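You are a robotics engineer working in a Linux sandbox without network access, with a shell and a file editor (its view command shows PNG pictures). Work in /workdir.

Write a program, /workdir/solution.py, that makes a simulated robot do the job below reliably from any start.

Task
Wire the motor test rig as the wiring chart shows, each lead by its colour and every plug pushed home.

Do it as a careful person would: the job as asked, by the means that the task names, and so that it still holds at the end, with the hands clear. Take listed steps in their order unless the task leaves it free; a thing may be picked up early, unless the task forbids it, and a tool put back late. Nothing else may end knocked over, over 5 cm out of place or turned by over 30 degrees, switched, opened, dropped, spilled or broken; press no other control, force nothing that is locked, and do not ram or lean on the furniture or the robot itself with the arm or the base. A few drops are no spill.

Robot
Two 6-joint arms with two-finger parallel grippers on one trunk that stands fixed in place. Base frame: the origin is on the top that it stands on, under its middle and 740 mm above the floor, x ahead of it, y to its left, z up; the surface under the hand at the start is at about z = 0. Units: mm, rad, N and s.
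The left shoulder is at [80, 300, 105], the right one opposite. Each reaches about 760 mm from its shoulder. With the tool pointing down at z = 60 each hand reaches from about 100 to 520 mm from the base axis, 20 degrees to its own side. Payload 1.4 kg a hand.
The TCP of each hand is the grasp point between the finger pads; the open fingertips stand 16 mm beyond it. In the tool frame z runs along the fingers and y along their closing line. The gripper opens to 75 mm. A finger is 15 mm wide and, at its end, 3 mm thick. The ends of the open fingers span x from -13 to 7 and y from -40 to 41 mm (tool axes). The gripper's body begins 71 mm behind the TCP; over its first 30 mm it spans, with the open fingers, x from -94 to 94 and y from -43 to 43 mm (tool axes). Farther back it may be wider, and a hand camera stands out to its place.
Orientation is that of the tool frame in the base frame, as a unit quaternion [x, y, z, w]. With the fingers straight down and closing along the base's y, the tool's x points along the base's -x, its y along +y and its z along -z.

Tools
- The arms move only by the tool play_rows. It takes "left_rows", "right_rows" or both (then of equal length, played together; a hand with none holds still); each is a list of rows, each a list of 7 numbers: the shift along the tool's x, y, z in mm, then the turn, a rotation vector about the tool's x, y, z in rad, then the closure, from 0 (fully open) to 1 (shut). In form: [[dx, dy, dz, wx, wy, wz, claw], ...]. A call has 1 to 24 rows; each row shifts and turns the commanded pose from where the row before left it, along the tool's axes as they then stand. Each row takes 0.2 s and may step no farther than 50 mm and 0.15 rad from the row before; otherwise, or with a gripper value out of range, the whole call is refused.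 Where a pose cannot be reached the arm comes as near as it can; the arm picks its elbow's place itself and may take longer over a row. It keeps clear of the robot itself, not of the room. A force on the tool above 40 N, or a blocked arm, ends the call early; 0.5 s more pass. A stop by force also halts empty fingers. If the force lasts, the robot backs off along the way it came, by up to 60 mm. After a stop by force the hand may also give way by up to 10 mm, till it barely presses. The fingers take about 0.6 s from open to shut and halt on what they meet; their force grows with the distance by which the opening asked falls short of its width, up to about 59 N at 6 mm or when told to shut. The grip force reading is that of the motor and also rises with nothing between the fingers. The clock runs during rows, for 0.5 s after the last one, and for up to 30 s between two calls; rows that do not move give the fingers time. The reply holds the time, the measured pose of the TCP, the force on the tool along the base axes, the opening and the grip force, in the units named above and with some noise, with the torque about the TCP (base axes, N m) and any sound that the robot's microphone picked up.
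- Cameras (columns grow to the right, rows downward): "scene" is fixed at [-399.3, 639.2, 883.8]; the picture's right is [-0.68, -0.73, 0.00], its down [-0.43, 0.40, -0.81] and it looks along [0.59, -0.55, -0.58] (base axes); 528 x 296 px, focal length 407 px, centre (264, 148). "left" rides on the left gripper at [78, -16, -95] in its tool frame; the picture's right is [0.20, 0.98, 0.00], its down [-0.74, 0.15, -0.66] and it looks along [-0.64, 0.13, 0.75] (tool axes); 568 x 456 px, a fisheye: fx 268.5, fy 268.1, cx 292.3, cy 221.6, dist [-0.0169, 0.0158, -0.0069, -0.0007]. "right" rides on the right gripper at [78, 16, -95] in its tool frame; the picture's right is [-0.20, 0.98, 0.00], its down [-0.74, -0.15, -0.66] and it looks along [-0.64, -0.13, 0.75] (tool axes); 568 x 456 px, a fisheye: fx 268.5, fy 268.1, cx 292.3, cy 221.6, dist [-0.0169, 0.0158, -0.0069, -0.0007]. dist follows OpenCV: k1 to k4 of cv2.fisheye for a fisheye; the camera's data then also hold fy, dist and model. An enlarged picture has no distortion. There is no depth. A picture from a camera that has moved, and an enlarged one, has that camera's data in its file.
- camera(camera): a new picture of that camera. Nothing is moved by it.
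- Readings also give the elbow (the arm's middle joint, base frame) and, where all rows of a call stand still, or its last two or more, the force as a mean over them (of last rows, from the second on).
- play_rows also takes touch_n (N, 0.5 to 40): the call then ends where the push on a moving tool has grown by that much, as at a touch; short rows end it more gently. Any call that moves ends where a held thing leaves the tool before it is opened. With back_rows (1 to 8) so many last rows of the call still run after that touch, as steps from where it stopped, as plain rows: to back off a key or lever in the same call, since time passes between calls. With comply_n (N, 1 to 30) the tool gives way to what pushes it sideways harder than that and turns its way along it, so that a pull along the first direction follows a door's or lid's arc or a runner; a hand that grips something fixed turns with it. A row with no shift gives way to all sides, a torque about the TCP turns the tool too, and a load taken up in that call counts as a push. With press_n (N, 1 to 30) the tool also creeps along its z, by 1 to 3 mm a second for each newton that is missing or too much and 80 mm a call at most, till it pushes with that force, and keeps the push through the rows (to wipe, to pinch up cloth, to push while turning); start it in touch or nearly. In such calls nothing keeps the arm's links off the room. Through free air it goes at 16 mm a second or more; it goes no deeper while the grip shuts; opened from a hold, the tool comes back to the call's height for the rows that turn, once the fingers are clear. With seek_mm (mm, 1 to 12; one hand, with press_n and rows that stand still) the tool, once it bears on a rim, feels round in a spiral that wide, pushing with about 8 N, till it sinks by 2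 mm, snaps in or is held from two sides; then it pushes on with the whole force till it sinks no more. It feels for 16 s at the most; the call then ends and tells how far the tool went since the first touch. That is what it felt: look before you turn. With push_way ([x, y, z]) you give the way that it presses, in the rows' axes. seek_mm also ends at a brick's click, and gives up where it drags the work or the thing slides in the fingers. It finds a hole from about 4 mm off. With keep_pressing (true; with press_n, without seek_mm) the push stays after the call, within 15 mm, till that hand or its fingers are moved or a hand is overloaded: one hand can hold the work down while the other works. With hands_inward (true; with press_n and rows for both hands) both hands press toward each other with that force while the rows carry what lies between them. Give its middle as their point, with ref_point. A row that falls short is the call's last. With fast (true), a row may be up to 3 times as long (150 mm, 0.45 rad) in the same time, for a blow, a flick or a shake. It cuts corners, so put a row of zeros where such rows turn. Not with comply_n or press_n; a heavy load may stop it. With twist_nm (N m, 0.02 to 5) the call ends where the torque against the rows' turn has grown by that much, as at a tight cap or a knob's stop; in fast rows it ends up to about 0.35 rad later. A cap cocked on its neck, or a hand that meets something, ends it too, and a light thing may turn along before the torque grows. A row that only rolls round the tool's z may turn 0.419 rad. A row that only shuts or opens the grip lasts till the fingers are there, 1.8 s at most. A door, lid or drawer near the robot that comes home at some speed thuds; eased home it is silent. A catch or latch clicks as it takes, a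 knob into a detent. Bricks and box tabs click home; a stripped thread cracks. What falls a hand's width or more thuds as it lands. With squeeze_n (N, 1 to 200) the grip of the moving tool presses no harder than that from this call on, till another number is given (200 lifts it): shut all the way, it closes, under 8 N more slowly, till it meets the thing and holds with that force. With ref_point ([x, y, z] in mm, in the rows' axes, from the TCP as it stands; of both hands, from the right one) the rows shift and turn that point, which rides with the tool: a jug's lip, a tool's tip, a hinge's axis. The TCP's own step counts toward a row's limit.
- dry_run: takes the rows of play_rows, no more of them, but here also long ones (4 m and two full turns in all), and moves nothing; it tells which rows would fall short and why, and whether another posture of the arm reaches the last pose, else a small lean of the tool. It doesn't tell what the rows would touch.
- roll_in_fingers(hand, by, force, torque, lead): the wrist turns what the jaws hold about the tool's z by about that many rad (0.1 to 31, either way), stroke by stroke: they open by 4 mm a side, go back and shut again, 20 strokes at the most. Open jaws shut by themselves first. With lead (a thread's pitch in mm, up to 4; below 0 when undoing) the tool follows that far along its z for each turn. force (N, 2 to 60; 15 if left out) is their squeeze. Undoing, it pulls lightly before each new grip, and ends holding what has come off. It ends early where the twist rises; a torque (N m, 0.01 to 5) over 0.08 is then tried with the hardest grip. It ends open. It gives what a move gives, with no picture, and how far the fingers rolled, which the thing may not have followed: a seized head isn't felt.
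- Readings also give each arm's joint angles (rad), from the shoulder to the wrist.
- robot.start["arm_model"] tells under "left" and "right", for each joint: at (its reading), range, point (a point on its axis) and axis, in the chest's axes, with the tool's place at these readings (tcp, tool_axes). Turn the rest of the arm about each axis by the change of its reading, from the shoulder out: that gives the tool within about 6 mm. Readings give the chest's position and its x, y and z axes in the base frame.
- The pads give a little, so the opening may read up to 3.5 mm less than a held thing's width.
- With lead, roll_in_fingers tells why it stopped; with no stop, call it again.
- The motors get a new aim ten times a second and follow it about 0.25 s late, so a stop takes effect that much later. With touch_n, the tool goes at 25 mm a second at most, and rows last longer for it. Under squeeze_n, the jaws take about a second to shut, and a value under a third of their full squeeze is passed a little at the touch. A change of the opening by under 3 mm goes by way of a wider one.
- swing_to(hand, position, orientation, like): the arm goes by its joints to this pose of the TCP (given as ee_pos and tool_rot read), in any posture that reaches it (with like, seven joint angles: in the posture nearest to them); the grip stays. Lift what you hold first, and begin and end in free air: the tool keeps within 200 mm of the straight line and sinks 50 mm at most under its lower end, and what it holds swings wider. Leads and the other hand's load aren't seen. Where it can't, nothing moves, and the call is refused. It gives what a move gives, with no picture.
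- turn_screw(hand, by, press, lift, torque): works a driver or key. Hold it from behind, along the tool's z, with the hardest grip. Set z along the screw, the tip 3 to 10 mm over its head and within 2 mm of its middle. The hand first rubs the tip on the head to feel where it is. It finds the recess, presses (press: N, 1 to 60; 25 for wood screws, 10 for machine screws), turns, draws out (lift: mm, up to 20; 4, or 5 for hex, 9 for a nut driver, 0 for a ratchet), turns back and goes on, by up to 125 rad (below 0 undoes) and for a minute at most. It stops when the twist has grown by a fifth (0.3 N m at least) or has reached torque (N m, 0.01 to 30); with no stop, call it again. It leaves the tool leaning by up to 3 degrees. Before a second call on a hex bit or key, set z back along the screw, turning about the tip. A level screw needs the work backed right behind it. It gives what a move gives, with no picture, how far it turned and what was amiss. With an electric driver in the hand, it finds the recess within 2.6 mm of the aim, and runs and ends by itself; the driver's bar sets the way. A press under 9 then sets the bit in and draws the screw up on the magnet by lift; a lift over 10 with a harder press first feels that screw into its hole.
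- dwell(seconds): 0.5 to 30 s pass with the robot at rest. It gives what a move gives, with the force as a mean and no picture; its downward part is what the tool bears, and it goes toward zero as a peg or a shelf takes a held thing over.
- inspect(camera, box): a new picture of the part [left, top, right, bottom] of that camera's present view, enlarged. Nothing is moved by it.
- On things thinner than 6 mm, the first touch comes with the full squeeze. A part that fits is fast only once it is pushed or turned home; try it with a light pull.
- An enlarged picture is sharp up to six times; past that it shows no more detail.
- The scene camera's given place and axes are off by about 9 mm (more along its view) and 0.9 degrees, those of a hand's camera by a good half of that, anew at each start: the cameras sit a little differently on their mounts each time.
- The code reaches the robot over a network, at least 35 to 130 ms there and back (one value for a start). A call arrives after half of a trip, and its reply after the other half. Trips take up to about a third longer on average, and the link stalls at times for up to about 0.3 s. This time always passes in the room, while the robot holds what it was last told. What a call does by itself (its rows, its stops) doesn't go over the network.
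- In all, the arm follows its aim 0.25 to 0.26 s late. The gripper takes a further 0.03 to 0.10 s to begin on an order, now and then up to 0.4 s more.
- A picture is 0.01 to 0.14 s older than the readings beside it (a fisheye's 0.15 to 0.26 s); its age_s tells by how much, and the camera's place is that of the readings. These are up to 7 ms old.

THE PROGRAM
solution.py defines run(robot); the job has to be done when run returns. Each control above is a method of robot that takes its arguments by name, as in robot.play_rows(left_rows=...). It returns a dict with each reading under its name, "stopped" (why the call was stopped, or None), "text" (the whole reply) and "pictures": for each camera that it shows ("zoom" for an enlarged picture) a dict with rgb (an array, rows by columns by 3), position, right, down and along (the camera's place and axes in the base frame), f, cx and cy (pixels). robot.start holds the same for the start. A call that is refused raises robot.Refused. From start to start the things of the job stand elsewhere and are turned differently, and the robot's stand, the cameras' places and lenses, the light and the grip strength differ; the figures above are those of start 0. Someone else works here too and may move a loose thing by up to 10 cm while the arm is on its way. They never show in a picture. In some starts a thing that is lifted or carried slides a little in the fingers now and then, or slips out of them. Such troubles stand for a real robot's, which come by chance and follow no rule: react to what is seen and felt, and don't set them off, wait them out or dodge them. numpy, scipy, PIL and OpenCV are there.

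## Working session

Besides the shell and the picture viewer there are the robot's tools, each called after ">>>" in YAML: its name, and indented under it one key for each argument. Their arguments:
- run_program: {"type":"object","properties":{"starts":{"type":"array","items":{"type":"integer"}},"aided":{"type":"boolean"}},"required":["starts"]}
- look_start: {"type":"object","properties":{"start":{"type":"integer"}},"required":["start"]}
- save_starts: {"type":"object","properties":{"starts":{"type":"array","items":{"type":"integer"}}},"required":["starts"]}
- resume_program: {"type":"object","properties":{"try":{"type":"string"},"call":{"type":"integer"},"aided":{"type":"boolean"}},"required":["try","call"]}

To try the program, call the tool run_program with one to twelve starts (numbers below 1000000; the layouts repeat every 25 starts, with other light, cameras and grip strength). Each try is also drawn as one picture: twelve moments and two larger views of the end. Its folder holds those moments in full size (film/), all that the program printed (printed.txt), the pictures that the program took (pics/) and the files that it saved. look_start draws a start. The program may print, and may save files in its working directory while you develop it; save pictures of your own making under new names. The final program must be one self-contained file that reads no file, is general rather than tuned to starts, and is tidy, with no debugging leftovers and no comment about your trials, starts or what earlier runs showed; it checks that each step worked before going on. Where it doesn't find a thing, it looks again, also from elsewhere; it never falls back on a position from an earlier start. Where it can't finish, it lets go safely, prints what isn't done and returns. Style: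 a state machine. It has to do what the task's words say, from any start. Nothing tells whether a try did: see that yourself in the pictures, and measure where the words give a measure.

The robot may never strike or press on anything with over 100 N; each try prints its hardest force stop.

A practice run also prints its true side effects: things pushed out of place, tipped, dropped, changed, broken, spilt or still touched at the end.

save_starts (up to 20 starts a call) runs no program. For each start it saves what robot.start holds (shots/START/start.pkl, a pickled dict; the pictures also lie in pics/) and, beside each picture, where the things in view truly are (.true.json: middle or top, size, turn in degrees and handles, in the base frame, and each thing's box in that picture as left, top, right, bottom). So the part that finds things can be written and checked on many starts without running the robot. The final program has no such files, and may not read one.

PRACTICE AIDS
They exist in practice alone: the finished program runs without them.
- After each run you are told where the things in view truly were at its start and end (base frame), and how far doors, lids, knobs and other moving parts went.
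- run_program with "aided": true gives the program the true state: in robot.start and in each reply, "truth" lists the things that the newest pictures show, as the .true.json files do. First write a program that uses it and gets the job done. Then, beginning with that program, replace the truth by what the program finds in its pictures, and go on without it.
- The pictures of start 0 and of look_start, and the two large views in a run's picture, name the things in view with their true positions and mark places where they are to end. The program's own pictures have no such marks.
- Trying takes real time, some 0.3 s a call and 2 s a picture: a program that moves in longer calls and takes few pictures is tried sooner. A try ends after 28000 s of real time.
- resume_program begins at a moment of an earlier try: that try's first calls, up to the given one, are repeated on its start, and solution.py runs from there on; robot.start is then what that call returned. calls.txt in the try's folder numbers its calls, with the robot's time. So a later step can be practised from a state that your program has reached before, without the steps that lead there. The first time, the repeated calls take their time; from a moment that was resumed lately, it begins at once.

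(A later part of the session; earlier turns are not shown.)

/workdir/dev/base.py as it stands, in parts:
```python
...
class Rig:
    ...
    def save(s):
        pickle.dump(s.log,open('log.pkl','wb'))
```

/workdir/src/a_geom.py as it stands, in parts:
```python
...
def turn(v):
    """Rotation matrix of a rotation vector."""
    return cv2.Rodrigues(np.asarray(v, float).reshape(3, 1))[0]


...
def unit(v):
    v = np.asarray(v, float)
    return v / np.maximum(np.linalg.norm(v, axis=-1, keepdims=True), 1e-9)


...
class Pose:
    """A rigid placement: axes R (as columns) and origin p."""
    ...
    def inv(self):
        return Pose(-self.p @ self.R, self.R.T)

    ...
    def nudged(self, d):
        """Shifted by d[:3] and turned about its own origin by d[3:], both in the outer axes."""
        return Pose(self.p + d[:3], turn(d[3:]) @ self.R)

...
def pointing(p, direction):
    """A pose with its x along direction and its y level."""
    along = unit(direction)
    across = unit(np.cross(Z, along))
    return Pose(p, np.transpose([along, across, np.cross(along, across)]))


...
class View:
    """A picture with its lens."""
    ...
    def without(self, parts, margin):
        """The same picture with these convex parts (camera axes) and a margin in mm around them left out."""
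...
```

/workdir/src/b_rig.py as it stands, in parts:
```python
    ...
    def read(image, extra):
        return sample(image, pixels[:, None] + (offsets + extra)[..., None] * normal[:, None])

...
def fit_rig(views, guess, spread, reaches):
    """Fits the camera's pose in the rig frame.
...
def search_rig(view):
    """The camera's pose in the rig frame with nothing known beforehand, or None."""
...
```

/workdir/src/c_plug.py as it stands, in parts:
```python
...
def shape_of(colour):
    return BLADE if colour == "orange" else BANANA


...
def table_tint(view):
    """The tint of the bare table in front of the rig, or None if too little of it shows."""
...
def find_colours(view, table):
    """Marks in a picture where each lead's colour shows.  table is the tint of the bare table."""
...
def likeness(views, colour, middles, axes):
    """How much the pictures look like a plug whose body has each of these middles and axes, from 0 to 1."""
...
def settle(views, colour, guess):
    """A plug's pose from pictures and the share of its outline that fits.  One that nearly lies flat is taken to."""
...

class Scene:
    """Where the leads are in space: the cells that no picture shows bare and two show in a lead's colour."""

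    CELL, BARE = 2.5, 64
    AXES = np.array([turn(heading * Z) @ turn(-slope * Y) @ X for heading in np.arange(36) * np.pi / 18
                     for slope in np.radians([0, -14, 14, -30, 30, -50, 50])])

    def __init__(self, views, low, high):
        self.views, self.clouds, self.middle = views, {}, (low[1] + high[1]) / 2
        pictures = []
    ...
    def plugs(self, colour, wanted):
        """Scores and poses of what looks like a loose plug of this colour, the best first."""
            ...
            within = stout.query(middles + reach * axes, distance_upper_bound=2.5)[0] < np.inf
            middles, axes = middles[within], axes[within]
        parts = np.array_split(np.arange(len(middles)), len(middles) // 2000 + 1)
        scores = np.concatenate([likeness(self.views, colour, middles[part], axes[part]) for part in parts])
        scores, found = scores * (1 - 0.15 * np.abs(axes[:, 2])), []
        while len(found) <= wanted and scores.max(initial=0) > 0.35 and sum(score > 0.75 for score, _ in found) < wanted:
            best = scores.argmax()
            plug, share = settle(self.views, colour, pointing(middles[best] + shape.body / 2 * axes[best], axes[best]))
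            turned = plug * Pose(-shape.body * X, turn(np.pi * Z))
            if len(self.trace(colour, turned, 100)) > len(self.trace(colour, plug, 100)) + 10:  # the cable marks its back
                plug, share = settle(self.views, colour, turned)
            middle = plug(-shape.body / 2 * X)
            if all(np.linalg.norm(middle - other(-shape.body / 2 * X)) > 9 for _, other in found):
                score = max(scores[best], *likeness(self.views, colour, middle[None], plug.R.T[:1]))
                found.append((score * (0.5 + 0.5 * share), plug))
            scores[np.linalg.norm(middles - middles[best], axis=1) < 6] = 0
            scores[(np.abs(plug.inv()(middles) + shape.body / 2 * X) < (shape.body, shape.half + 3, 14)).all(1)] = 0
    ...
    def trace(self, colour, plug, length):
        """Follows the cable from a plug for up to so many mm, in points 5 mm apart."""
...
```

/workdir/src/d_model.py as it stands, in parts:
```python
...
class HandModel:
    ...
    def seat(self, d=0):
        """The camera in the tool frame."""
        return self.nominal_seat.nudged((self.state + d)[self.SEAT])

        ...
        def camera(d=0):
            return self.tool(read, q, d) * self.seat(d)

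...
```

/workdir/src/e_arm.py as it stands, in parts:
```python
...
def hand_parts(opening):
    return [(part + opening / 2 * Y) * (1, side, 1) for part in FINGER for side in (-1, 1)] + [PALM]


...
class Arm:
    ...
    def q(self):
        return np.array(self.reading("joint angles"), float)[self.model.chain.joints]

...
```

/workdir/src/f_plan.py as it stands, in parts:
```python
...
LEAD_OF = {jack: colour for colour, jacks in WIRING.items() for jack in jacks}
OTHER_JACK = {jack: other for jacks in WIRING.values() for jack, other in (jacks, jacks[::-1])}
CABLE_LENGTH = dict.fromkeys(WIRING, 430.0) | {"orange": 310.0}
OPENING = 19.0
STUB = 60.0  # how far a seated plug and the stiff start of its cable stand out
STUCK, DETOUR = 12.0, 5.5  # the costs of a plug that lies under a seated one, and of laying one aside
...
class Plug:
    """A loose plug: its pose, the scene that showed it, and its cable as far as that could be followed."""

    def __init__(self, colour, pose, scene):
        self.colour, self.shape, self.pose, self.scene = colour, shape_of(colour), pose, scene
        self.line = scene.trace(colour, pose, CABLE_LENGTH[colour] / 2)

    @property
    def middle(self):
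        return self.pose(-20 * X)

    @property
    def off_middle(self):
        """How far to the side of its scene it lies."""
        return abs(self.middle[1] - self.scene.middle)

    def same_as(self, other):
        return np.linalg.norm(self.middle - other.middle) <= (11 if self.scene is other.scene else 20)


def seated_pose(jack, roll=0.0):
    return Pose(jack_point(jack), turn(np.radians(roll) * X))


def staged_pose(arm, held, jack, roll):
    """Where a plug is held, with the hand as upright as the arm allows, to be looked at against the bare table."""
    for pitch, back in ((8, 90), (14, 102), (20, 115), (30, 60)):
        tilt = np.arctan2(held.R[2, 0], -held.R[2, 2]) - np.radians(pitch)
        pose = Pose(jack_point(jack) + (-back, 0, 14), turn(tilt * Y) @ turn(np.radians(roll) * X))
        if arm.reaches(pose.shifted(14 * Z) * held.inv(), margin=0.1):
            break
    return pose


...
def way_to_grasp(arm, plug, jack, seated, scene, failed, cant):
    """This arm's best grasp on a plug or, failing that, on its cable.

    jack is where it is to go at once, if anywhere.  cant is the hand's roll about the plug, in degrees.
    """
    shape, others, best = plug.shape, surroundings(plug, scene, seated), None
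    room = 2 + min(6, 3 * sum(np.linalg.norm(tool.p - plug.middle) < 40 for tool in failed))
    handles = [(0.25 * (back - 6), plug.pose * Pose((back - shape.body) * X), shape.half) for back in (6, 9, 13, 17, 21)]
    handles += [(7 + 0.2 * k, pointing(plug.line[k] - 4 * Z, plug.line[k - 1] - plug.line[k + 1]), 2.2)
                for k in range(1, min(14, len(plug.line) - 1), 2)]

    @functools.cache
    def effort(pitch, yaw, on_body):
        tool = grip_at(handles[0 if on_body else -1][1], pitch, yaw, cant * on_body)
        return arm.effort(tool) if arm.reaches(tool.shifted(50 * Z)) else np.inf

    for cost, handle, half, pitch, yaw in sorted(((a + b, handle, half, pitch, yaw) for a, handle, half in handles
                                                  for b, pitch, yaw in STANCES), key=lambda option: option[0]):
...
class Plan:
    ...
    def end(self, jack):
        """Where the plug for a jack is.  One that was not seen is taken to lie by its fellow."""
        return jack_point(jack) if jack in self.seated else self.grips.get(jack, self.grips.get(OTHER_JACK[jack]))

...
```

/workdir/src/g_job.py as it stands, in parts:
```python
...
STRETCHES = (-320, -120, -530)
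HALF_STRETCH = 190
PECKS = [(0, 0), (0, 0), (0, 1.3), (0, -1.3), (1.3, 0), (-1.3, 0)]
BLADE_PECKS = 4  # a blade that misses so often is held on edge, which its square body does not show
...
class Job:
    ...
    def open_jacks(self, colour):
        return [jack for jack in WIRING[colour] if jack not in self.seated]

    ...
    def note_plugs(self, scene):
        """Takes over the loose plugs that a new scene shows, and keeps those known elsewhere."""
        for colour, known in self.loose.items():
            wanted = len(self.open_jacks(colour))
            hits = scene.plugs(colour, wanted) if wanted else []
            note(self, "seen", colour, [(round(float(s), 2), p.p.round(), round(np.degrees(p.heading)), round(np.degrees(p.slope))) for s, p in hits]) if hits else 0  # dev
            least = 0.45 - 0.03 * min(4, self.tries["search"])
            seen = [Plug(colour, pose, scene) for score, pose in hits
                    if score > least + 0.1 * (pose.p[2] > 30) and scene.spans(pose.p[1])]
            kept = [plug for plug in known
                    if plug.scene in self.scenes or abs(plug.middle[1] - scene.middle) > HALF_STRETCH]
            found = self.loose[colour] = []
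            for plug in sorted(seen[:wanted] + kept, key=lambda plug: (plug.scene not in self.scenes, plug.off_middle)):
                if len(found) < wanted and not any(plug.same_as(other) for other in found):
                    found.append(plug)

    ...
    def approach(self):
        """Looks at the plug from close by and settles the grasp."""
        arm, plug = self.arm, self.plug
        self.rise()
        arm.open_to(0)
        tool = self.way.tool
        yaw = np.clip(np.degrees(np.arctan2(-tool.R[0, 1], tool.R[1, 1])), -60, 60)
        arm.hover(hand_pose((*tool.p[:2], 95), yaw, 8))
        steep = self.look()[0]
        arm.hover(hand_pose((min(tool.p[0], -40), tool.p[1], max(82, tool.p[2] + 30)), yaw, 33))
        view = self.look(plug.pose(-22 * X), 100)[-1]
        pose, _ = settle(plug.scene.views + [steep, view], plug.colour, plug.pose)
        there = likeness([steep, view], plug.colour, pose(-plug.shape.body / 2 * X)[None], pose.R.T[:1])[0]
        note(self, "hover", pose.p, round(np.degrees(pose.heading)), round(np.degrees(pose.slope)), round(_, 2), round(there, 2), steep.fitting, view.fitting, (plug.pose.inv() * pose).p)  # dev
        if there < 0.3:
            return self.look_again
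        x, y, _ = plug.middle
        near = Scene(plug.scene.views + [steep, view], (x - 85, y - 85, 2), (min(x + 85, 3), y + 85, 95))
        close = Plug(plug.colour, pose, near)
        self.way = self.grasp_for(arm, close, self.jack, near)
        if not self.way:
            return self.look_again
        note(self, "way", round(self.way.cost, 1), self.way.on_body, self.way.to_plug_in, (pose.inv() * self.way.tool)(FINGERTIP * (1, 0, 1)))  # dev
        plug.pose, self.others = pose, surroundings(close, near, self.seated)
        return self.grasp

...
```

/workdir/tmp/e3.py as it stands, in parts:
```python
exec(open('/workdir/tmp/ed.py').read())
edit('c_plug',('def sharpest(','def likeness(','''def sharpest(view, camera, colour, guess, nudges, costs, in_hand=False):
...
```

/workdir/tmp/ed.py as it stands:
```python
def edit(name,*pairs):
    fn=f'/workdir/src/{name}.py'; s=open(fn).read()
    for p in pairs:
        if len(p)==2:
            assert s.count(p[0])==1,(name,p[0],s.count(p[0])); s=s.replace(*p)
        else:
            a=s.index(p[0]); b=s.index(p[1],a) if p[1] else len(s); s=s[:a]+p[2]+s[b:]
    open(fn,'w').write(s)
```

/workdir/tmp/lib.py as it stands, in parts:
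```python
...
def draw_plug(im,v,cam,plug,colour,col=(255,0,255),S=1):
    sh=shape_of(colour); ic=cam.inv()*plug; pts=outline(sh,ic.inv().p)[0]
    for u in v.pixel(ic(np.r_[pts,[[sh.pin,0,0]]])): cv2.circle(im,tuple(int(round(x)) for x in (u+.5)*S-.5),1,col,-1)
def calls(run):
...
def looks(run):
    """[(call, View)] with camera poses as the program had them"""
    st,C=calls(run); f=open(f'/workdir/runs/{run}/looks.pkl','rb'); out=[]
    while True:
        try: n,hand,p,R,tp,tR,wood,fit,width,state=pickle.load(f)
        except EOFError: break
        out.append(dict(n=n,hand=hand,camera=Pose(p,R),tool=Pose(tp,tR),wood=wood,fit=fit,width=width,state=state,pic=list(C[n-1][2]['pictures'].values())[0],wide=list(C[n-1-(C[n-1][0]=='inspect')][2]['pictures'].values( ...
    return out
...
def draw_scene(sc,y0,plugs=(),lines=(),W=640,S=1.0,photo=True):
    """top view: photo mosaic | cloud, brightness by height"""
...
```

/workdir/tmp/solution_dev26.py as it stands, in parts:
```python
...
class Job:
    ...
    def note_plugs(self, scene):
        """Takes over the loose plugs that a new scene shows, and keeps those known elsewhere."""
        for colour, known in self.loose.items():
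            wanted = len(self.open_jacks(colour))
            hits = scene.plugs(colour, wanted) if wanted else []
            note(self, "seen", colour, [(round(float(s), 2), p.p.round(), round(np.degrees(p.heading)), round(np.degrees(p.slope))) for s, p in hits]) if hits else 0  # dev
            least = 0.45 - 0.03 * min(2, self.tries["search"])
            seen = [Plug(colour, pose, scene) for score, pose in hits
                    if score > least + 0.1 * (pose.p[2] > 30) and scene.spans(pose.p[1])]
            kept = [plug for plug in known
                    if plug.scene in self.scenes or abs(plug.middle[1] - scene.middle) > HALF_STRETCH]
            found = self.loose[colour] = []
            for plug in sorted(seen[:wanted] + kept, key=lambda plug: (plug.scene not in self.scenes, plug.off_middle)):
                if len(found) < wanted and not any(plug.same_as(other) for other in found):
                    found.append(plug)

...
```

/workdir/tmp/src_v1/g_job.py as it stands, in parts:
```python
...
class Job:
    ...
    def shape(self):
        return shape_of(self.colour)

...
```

View /workdir/tmp/a.png

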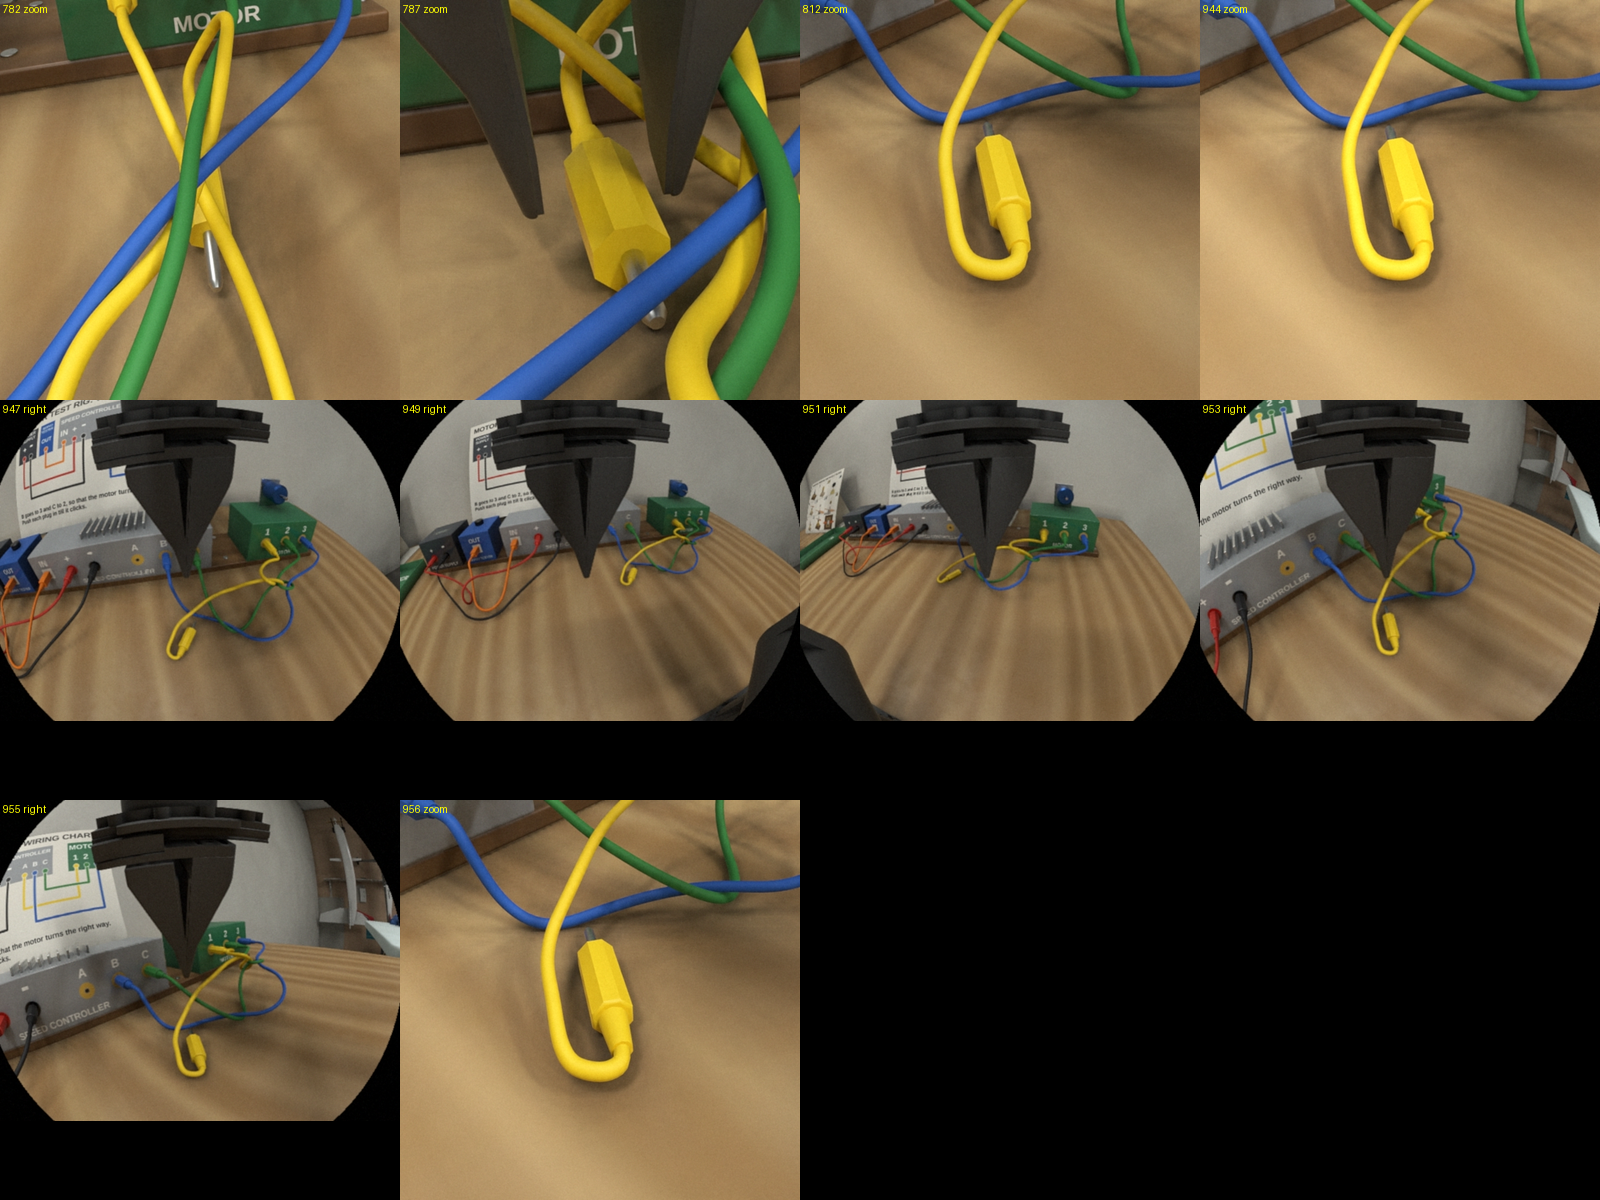

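View /workdir/tmp/c.png

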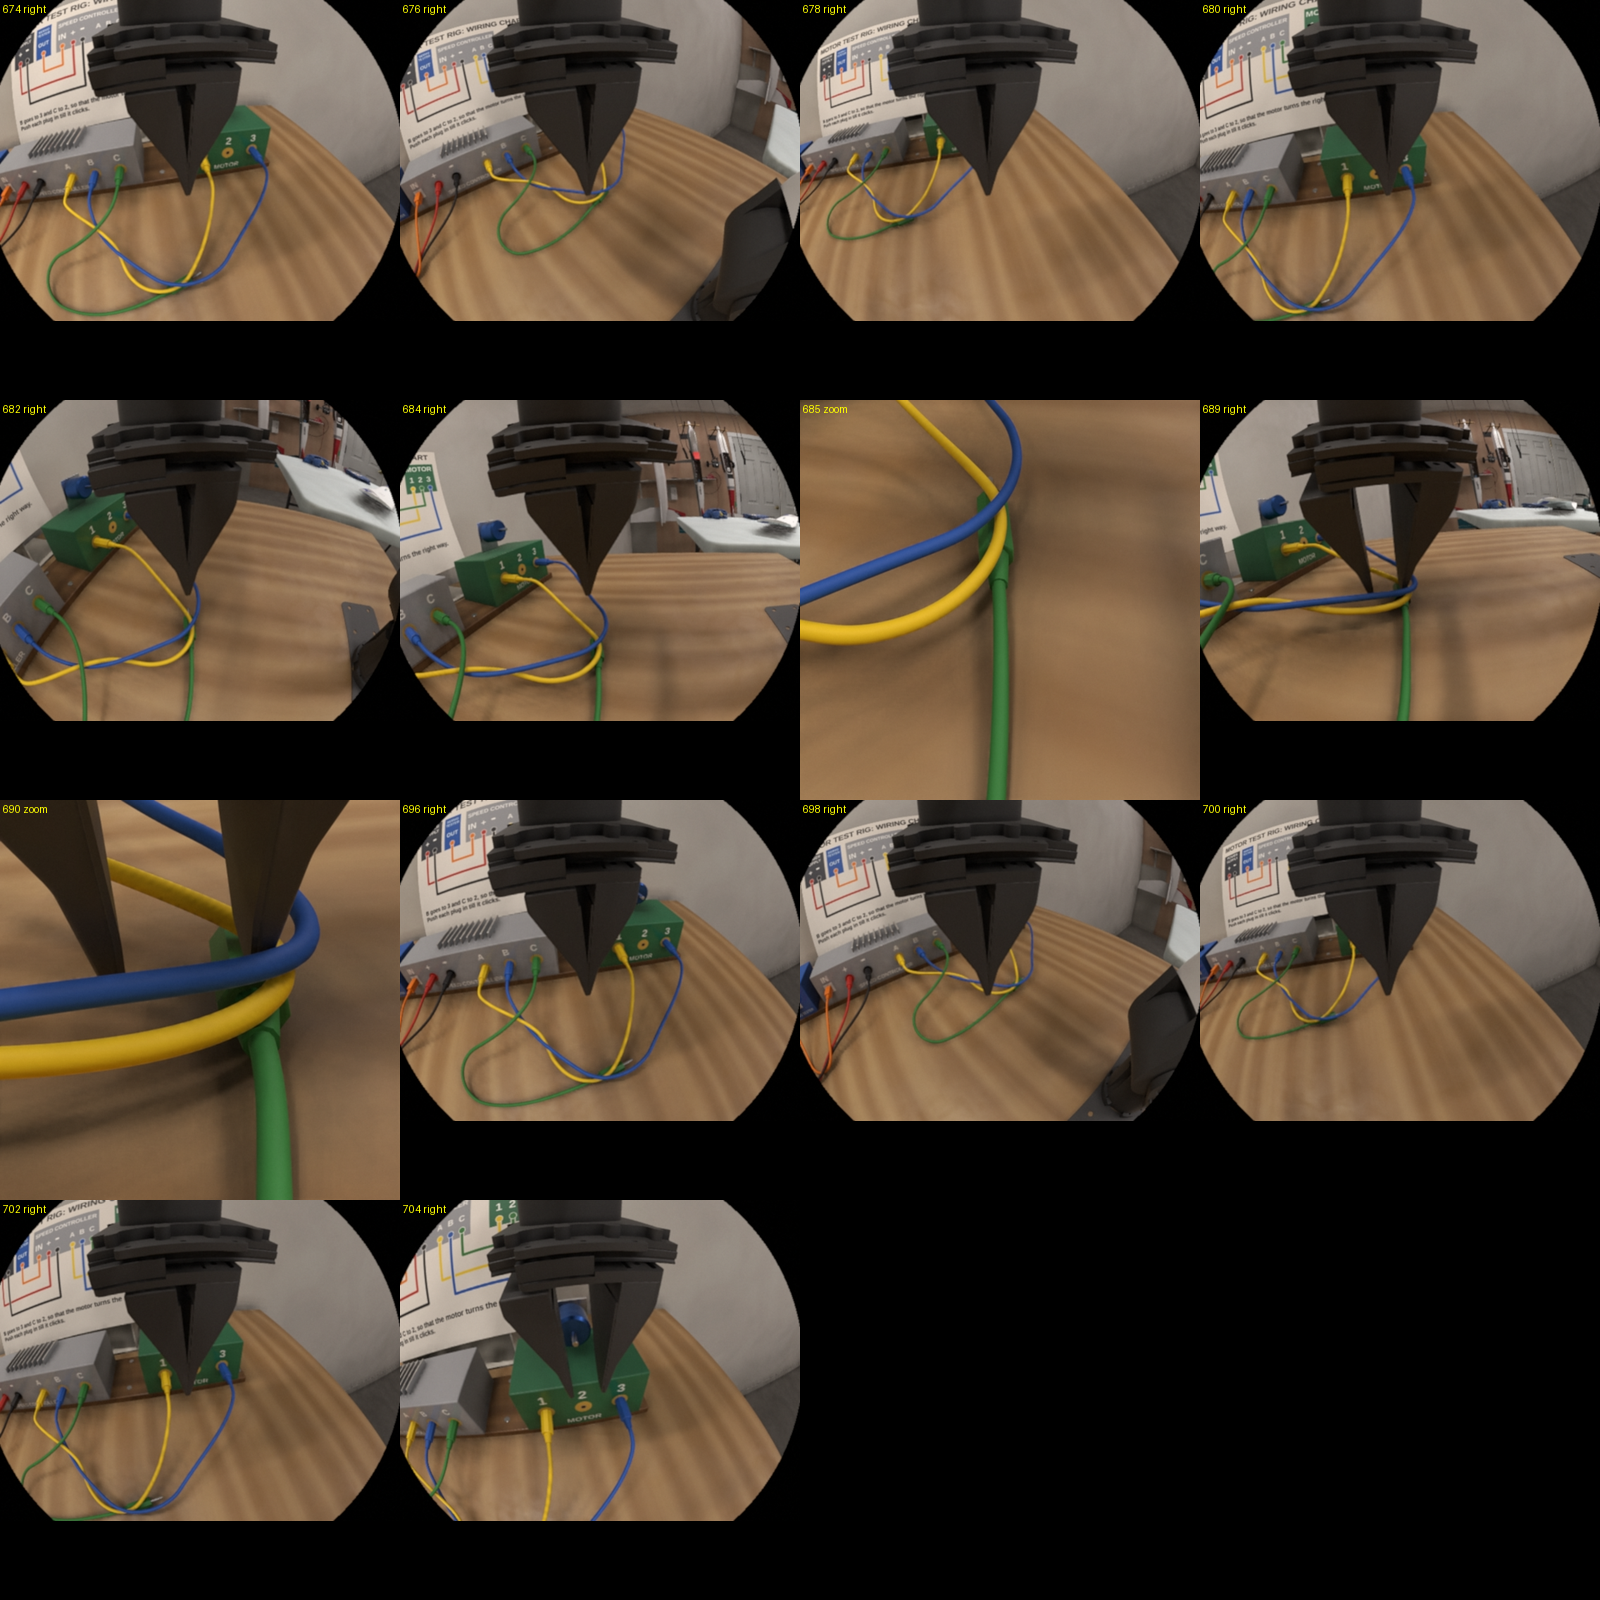

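```bash
cd /workdir; cat > tmp/t226.py <<'E'
exec(open('/workdir/tmp/lib.py').read())
exec(open('/workdir/src/f_plan.py').read())
import glob
def index(run):
    files=sorted((f for f in glob.glob(f'runs/{run}/pics/*.png') if not os.path.basename(f).startswith('000')),key=lambda f:int(os.path.basename(f).split('_')[0]))
    nums=[int(l.split()[0]) for l in open(f'runs/{run}/calls.txt') if l.split()[-1] in('camera','inspect')]; return dict(zip(nums,files))
l=[l for l in looks('026_start8') if l['hand']=='right'][-1]; seat=(l['tool'].inv()*l['camera']).inv()
def load(fs,n):
    d=json.load(open(fs[n][:-4]+'.json')); d['rgb']=np.array(Image.open(fs[n]).convert('RGB')); v=View(d); v.rgb=d['rgb']
    return v.without([seat(x) for x in hand_parts(0)],3.0 if v.dist is not None else .5)
def place(v,origin):
    best=None
    gs=[search_rig(v),origin*v.as_read]
    for g in gs:
        if g is None: continue
        for sp,re in (([20]*3+[.08]*3,(16,12,8,5,3)),([6]*3+[.03]*3,(6,4,2,1.2)),([4]*3+[.02]*3,(3,2,1.2))):
            nudge,w,d=fit_rig([v],g,np.diag(np.square(sp)),re); g=g.nudged(nudge)
        if best is None or len(d)>best[0]: best=(len(d),g)
    v.n,v.camera=best; return v
if __name__=='__main__':
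    fs=index('030_start226'); origin=Pose((-447,-195,0))
    vs=[]
    for n in (947,949,951,953,955):
        v=place(load(fs,n),origin); origin=v.camera*v.as_read.inv(); wood=table_tint(v); find_colours(v,wood); vs.append(v); print(n,v.n,v.camera.p.round(),origin.p.round(),wood)
    z=load(fs,956); z.camera=vs[-1].camera*vs[-1].as_read.inv()*z.as_read; find_colours(z,wood)
    sc=Scene(vs[:3],(-345,-770,2),(3,-170,95)); hits=sc.plugs('yellow',1)
    for s,p in hits:
        print('hit',round(s,2),p.p.round(),round(np.degrees(p.heading)),round(np.degrees(p.slope)),len(sc.trace('yellow',p,100)),len(sc.trace('yellow',p*Pose(-25.8*X,turn(np.pi*Z)),100)))
        pose,share=settle(sc.views+[vs[3],z],'yellow',p)
        print(' settled',pose.p.round(),round(np.degrees(pose.heading)),share,[likeness(w,'yellow',pose(-12.9*X)[None],pose.R.T[:1]) for w in ([vs[3]],[z],[vs[3],z])])
        t=pose*Pose(-25.8*X,turn(np.pi*Z)); print(' turned',[likeness(w,'yellow',t(-12.9*X)[None],t.R.T[:1]) for w in ([vs[3]],[z],[vs[3],z])])
    im=z.rgb.copy(); draw_plug(im,z,z.camera,pose,'yellow'); a,b=draw_scene(sc,-380,[('yellow',p) for s,p in hits],[],W=300,S=2)
    im=cv2.resize(im,(700,700))[::-1,::-1]; Image.fromarray(np.hstack([a,b,im])).save('tmp/a.png')
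E
timeout 300 python3 tmp/t226.py
```

```text
947 51 [-206. -456.  212.] [-444. -192.   22.] [ 0.2  -0.34  4.68]
949 39 [-352. -367.  213.] [-453. -195.    4.] [ 0.2  -0.35  4.66]
951 238 [-343. -554.  199.] [-456. -159.  -15.] [ 0.2  -0.35  4.66]
953 174 [-184. -360.  167.] [-459. -160.  -15.] [ 0.2  -0.33  4.7 ]
955 169 [-203. -349.  111.] [-454. -161.  -13.] [ 0.21 -0.35  4.61]
hit 0.49 [ -89. -467.    6.] -35 0 16 20
 settled [ -92. -466.   10.] -34 0.31353135313531355 [array([0.1], dtype=float32), array([0.11], dtype=float32), array([0.12], dtype=float32)]
 turned [array([0.18], dtype=float32), array([0.23], dtype=float32), array([0.23], dtype=float32)]
hit 0.4 [ -97. -567.   76.] -80 -13 1 1
 settled [ -98. -568.   77.] -81 0.2311111111111111 [array([0.09], dtype=float32), array([0.], dtype=float32), array([0.09], dtype=float32)]
 turned [array([0.09], dtype=float32), array([0.], dtype=float32), array([0.09], dtype=float32)]
```

View /workdir/tmp/a.png

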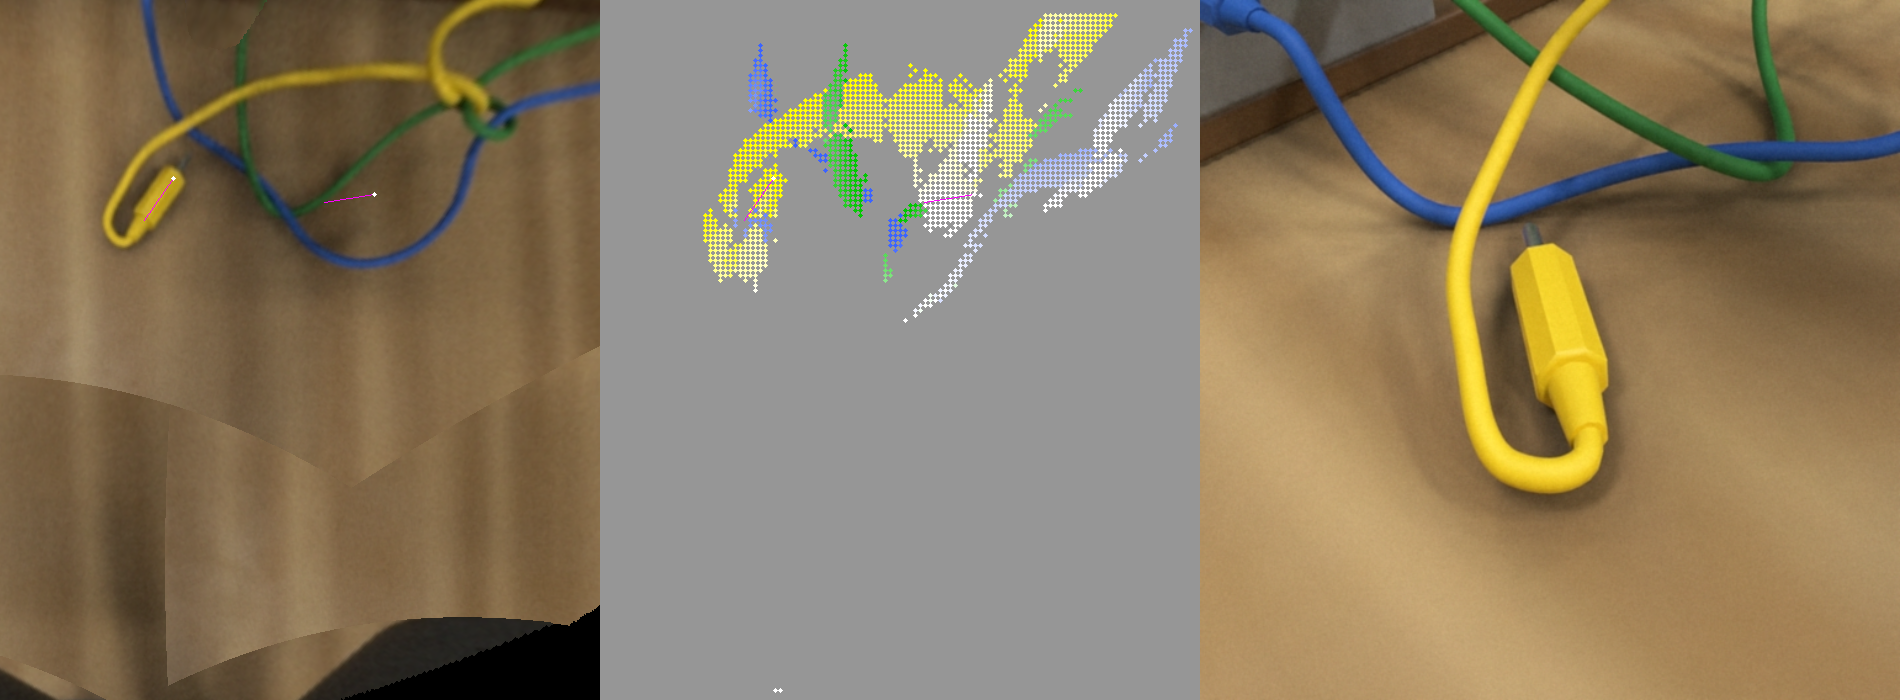

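```bash
cd /workdir; python3 - <<'E'
s=open('tmp/t226.py').read()
s=s.replace("    vs=[]\n","    vs=[]; v=place(load(fs,951),Pose((-456,-160,-10))); origin=v.camera*v.as_read.inv()\n").replace("origin=v.camera*v.as_read.inv(); wood","wood").replace("for s,p in hits:\n        print('hit'","for s,p in hits[::-1]:\n        print('hit'")
open('tmp/t226.py','w').write(s)
E
timeout 300 python3 tmp/t226.py
```

```text
947 304 [-220. -412.  197.] [-456. -159.  -15.] [ 0.2  -0.34  4.66]
949 214 [-347. -319.  202.] [-456. -159.  -15.] [ 0.21 -0.35  4.66]
951 238 [-343. -554.  199.] [-456. -159.  -15.] [ 0.2  -0.35  4.66]
953 174 [-184. -360.  167.] [-456. -159.  -15.] [ 0.2  -0.33  4.7 ]
955 174 [-203. -349.  111.] [-456. -159.  -15.] [ 0.21 -0.35  4.61]
hit 0.5 [ -87. -547.   40.] -67 -37 20 2
 settled [ -84. -547.   39.] -63 0.39779005524861877 [array([0.07], dtype=float32), array([0.], dtype=float32), array([0.07], dtype=float32)]
 turned [array([0.01], dtype=float32), array([0.], dtype=float32), array([0.01], dtype=float32)]
hit 0.66 [-122. -414.    6.] 146 -1 20 3
 settled [-122. -415.    6.] 147 0.7253012048192771 [array([0.27], dtype=float32), array([0.2], dtype=float32), array([0.25], dtype=float32)]
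 turned [array([0.67], dtype=float32), array([0.66], dtype=float32), array([0.69], dtype=float32)]
```

View /workdir/tmp/a.png

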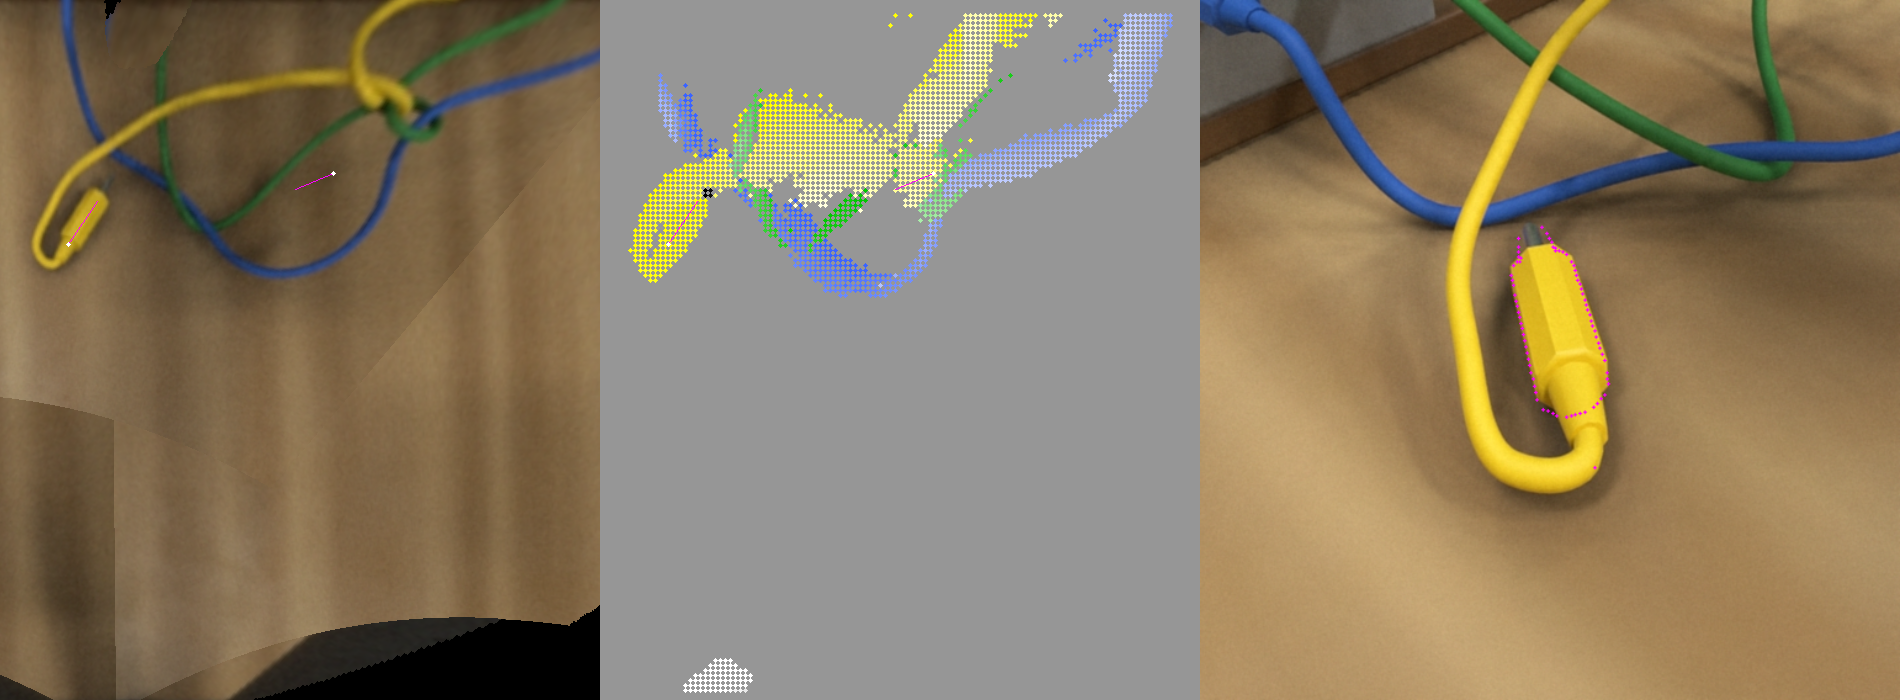

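```bash
cd /workdir; python3 - <<'E'
exec(open('/workdir/tmp/ed.py').read())
edit('c_plug',
("""class Scene:
""",'''def turned_about(colour, plug):
    """The same body with its pin at the other end."""
    return plug * Pose(-shape_of(colour).body * X, turn(np.pi * Z))


def confirm(views, close, colour, guess):
    """A plug's pose with the help of pictures from close by, or None if they do not show it either way round."""
    for least in (0.3, 0.45):
        plug, _ = settle(views + close, colour, guess)
        if likeness(close, colour, plug(-shape_of(colour).body / 2 * X)[None], plug.R.T[:1])[0] >= least:
            return plug
        guess = turned_about(colour, plug)
    return None


class Scene:
'''),
("turned = plug * Pose(-shape.body * X, turn(np.pi * Z))","turned = turned_about(colour, plug)"))
edit('f_plan',
('''    """A loose plug: its pose, the scene that showed it, and its cable as far as that could be followed."""

    def __init__(self, colour, pose, scene):
        self.colour, self.shape, self.pose, self.scene = colour, shape_of(colour), pose, scene
''','''    """A loose plug: its pose, the scene that showed it, and its cable as far as that could be followed.

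    Of a hidden one only the cable was seen, and its pose is a guess.
    """

    def __init__(self, colour, pose, scene, hidden=False):
        self.colour, self.shape, self.pose, self.scene, self.hidden = colour, shape_of(colour), pose, scene, hidden
'''),
('''def staged_pose(''','''def hidden_plugs(jack, scene):
    """The plug for a jack, if the cable from its seated fellow can be followed to where it goes out of sight."""
    colour = LEAD_OF[jack]
    line = scene.trace(colour, seated_pose(OTHER_JACK[jack]), CABLE_LENGTH[colour] + 30)
    if 5 * len(line) < CABLE_LENGTH[colour] / 2 or abs(line[-1, 1] - scene.middle) > HALF_STRETCH:
        return []
    return [Plug(colour, pointing(line[-1], unit(line[-1] - line[-8])), scene, hidden=True)]


def staged_pose('''),
('''    handles = [(0.25 * (back - 6), plug.pose * Pose((back - shape.body) * X), shape.half) for back in (6, 9, 13, 17, 21)]
''','''    handles = [(0.25 * (back - 6), plug.pose * Pose((back - shape.body) * X), shape.half)
               for back in (6, 9, 13, 17, 21) if not plug.hidden]
'''),
("OPENING = 19.0\n","HALF_STRETCH = 190  # how far along the rig a scene is good, from its middle\nOPENING = 19.0\n"))
edit('g_job',
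("HALF_STRETCH = 190\n",""),
("""            kept = [plug for plug in known
""","""            if wanted == 1 and self.tries["search"] > 2:
                seen += hidden_plugs(self.open_jacks(colour)[0], scene)
            kept = [plug for plug in known
"""),
("""            for plug in sorted(seen[:wanted] + kept, key=lambda plug: (plug.scene not in self.scenes, plug.off_middle)):
""","""            for plug in sorted(seen[:wanted] + kept,
                               key=lambda plug: (plug.hidden, plug.scene not in self.scenes, plug.off_middle)):
"""),
("        pose, _ = settle(plug.scene.views + [steep, view]","        x, y, _ = plug.middle","""        pose = plug.pose if plug.hidden else confirm(plug.scene.views, [steep, view], plug.colour, plug.pose)
        if pose is None:
            return self.look_again
"""),
("close = Plug(plug.colour, pose, near)","close = Plug(plug.colour, pose, near, plug.hidden)"),
("min(4, self.tries[\"search\"])","min(2, self.tries[\"search\"])"))
E
grep -n "def pointing" -A6 src/a_geom.py
cat > tmp/t208b.py <<'E'
__name__='x'; exec(open('/workdir/tmp/t226.py').read())
fs=index('030_start226'); v=place(load(fs,951),Pose((-456,-160,-10))); origin=v.camera*v.as_read.inv(); vs=[]
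for n in (947,949,951,953,955):
    v=place(load(fs,n),origin); wood=table_tint(v); find_colours(v,wood); vs.append(v)
z=load(fs,956); z.camera=vs[-1].camera*vs[-1].as_read.inv()*z.as_read; find_colours(z,wood)
sc=Scene(vs[:3],(-345,-730,2),(3,-130,95)); p=sc.plugs('yellow',1)[0][1]; q=confirm(sc.views,[vs[3],z],'yellow',p); print('226',np.degrees(p.heading),'->',q.p,np.degrees(q.heading))
fs=index('030_start208'); best=max((place(load(fs,n),Pose((-456,y,-10))) for n in (696,704) for y in (-210,-225,-195)),key=lambda v:v.n); origin=best.camera*best.as_read.inv(); print(best.n,origin.p)
def V(n):
    v=place(load(fs,n),origin); find_colours(v,table_tint(v)); return v
out=[]
for ns in ((696,698,700,702),(674,676,678,680)):
    vs=[V(n) for n in ns]; m=vs[0].camera.p[1]-16; print([(v.n,v.camera.p.round()) for v in vs])
    sc=Scene(vs,(-345,m-300,2),(3,m+300,95)); print([(round(s,2),p.p.round()) for s,p in sc.plugs('green',1)])
    line=sc.trace('green',seated_pose('controller C'),460); h=hidden_plugs('motor 2',sc); print(len(line),line[-1],[(p.pose.p,np.degrees(p.pose.heading),np.degrees(p.pose.slope),len(p.line),p.line[:14:2].round().tolist()) for p in h])
    out.append(np.hstack(draw_scene(sc,-320,[('green',p.pose) for p in h],[line],W=340,S=1.4)))
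Image.fromarray(np.vstack(out)).save('tmp/a.png')
E
timeout 200 python3 tmp/t208b.py
```

```text
77:def pointing(p, direction):
78-    """A pose with its x along direction and its y level."""
79-    along = unit(direction)
80-    across = unit(np.cross(Z, along))
81-    return Pose(p, np.transpose([along, across, np.cross(along, across)]))
82-
83-
226 146.48908445561455 -> [-100.5  -428.64    5.63] -32.33861785943511
42 [-454.22 -246.4   -28.99]
[(45, array([-237., -540.,  192.])), (19, array([-332., -402.,  179.])), (17, array([-358., -636.,  196.])), (31, array([-211., -620.,  206.]))]
[(np.float32(0.42), array([ -11., -489.,   34.])), (np.float64(0.28), array([  -2., -486.,   20.]))]
1 [ -35.8 -452.    46. ] []
[(37, array([-224., -557.,  196.])), (22, array([-352., -427.,  201.])), (23, array([-349., -644.,  191.])), (29, array([-189., -657.,  207.]))]
[(np.float64(0.47), array([  -6., -492.,   33.]))]
1 [ -35.8 -452.    46. ] []
```

View /workdir/tmp/a.png

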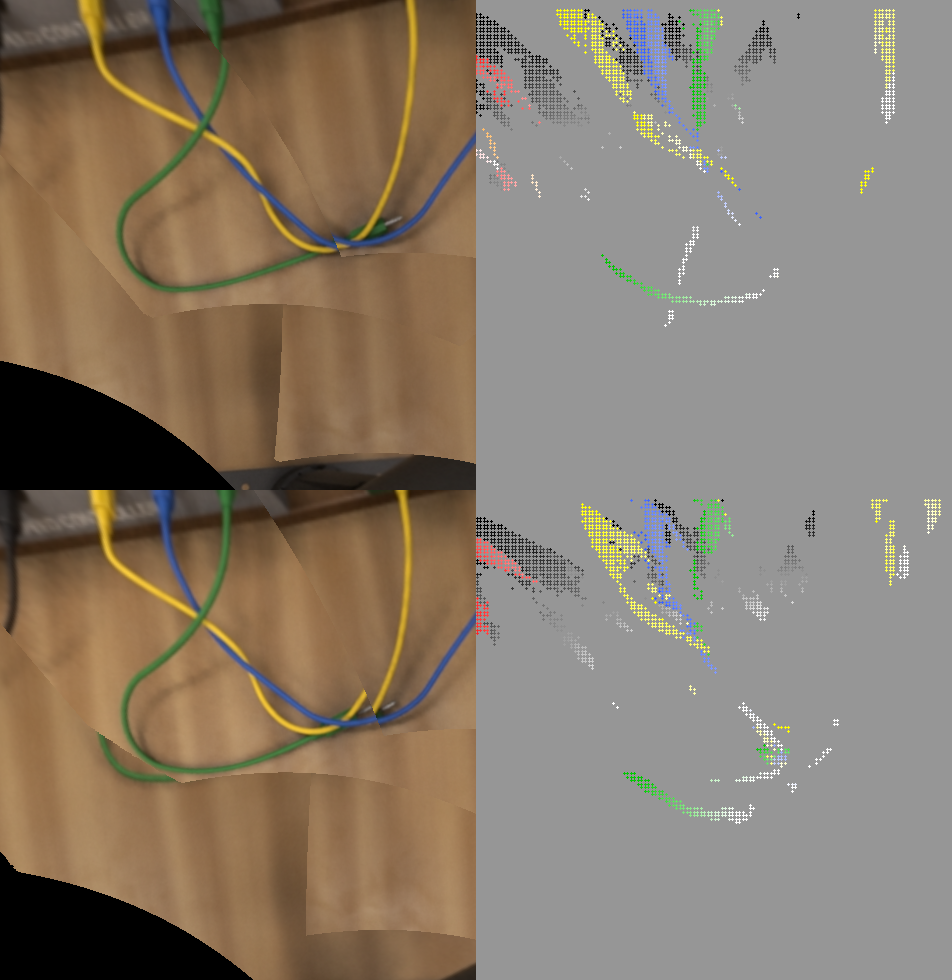

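```bash
cd /workdir; cat > tmp/t208b.py <<'E'
__name__='x'; exec(open('/workdir/tmp/t226.py').read())
rng=np.random.default_rng(0)
def fit(v,g):
    for sp,re in (([20]*3+[.08]*3,(16,12,8,5,3)),([4]*3+[.02]*3,(3,2,1.2))):
        nudge,w,d=fit_rig([v],g,np.diag(np.square(sp)),re); g=g.nudged(nudge)
    return len(d),g
fs=index('030_start208'); v=load(fs,696); best=(0,None)
for k in range(150):
    g=(Pose((-450,-195,-5))*v.as_read).nudged(rng.normal(size=6)*(10,18,8,.04,.04,.06))
    best=max(best,fit(v,g),key=lambda t:t[0])
    if best[0]>170: break
origin=best[1]*v.as_read.inv(); print(k,best[0],origin.p)
def V(n):
    v=load(fs,n); v.n,v.camera=fit(v,origin*v.as_read); find_colours(v,table_tint(v)); return v
out=[]
for ns in ((696,698,700,702),(674,676,678,680)):
    vs=[V(n) for n in ns]; m=vs[0].camera.p[1]-16; print([(v.n,v.camera.p.round()) for v in vs])
    sc=Scene(vs,(-345,m-300,2),(3,m+300,95)); print([(round(s,2),p.p.round()) for s,p in sc.plugs('green',1)])
    line=sc.trace('green',seated_pose('controller C'),460); h=hidden_plugs('motor 2',sc); print(len(line),line[-1],[(p.pose.p,np.degrees(p.pose.heading),np.degrees(p.pose.slope),len(p.line),p.line[:14:2].round().tolist()) for p in h])
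    out.append(np.hstack(draw_scene(sc,-320,[('green',p.pose) for p in h],[line],W=340,S=1.4)))
Image.fromarray(np.vstack(out)).save('tmp/a.png')
E
timeout 100 python3 tmp/t208b.py
```

```text
3 176 [-417.22 -131.35   12.53]
[(176, array([-212., -451.,  205.])), (25, array([-280., -298.,  205.])), (30, array([-321., -509.,  204.])), (101, array([-182., -511.,  209.]))]
[]
1 [ -35.8 -452.    46. ] []
[(172, array([-213., -477.,  207.])), (79, array([-271., -327.,  235.])), (18, array([-359., -565.,  225.])), (108, array([-158., -576.,  210.]))]
[]
1 [ -35.8 -452.    46. ] []
```

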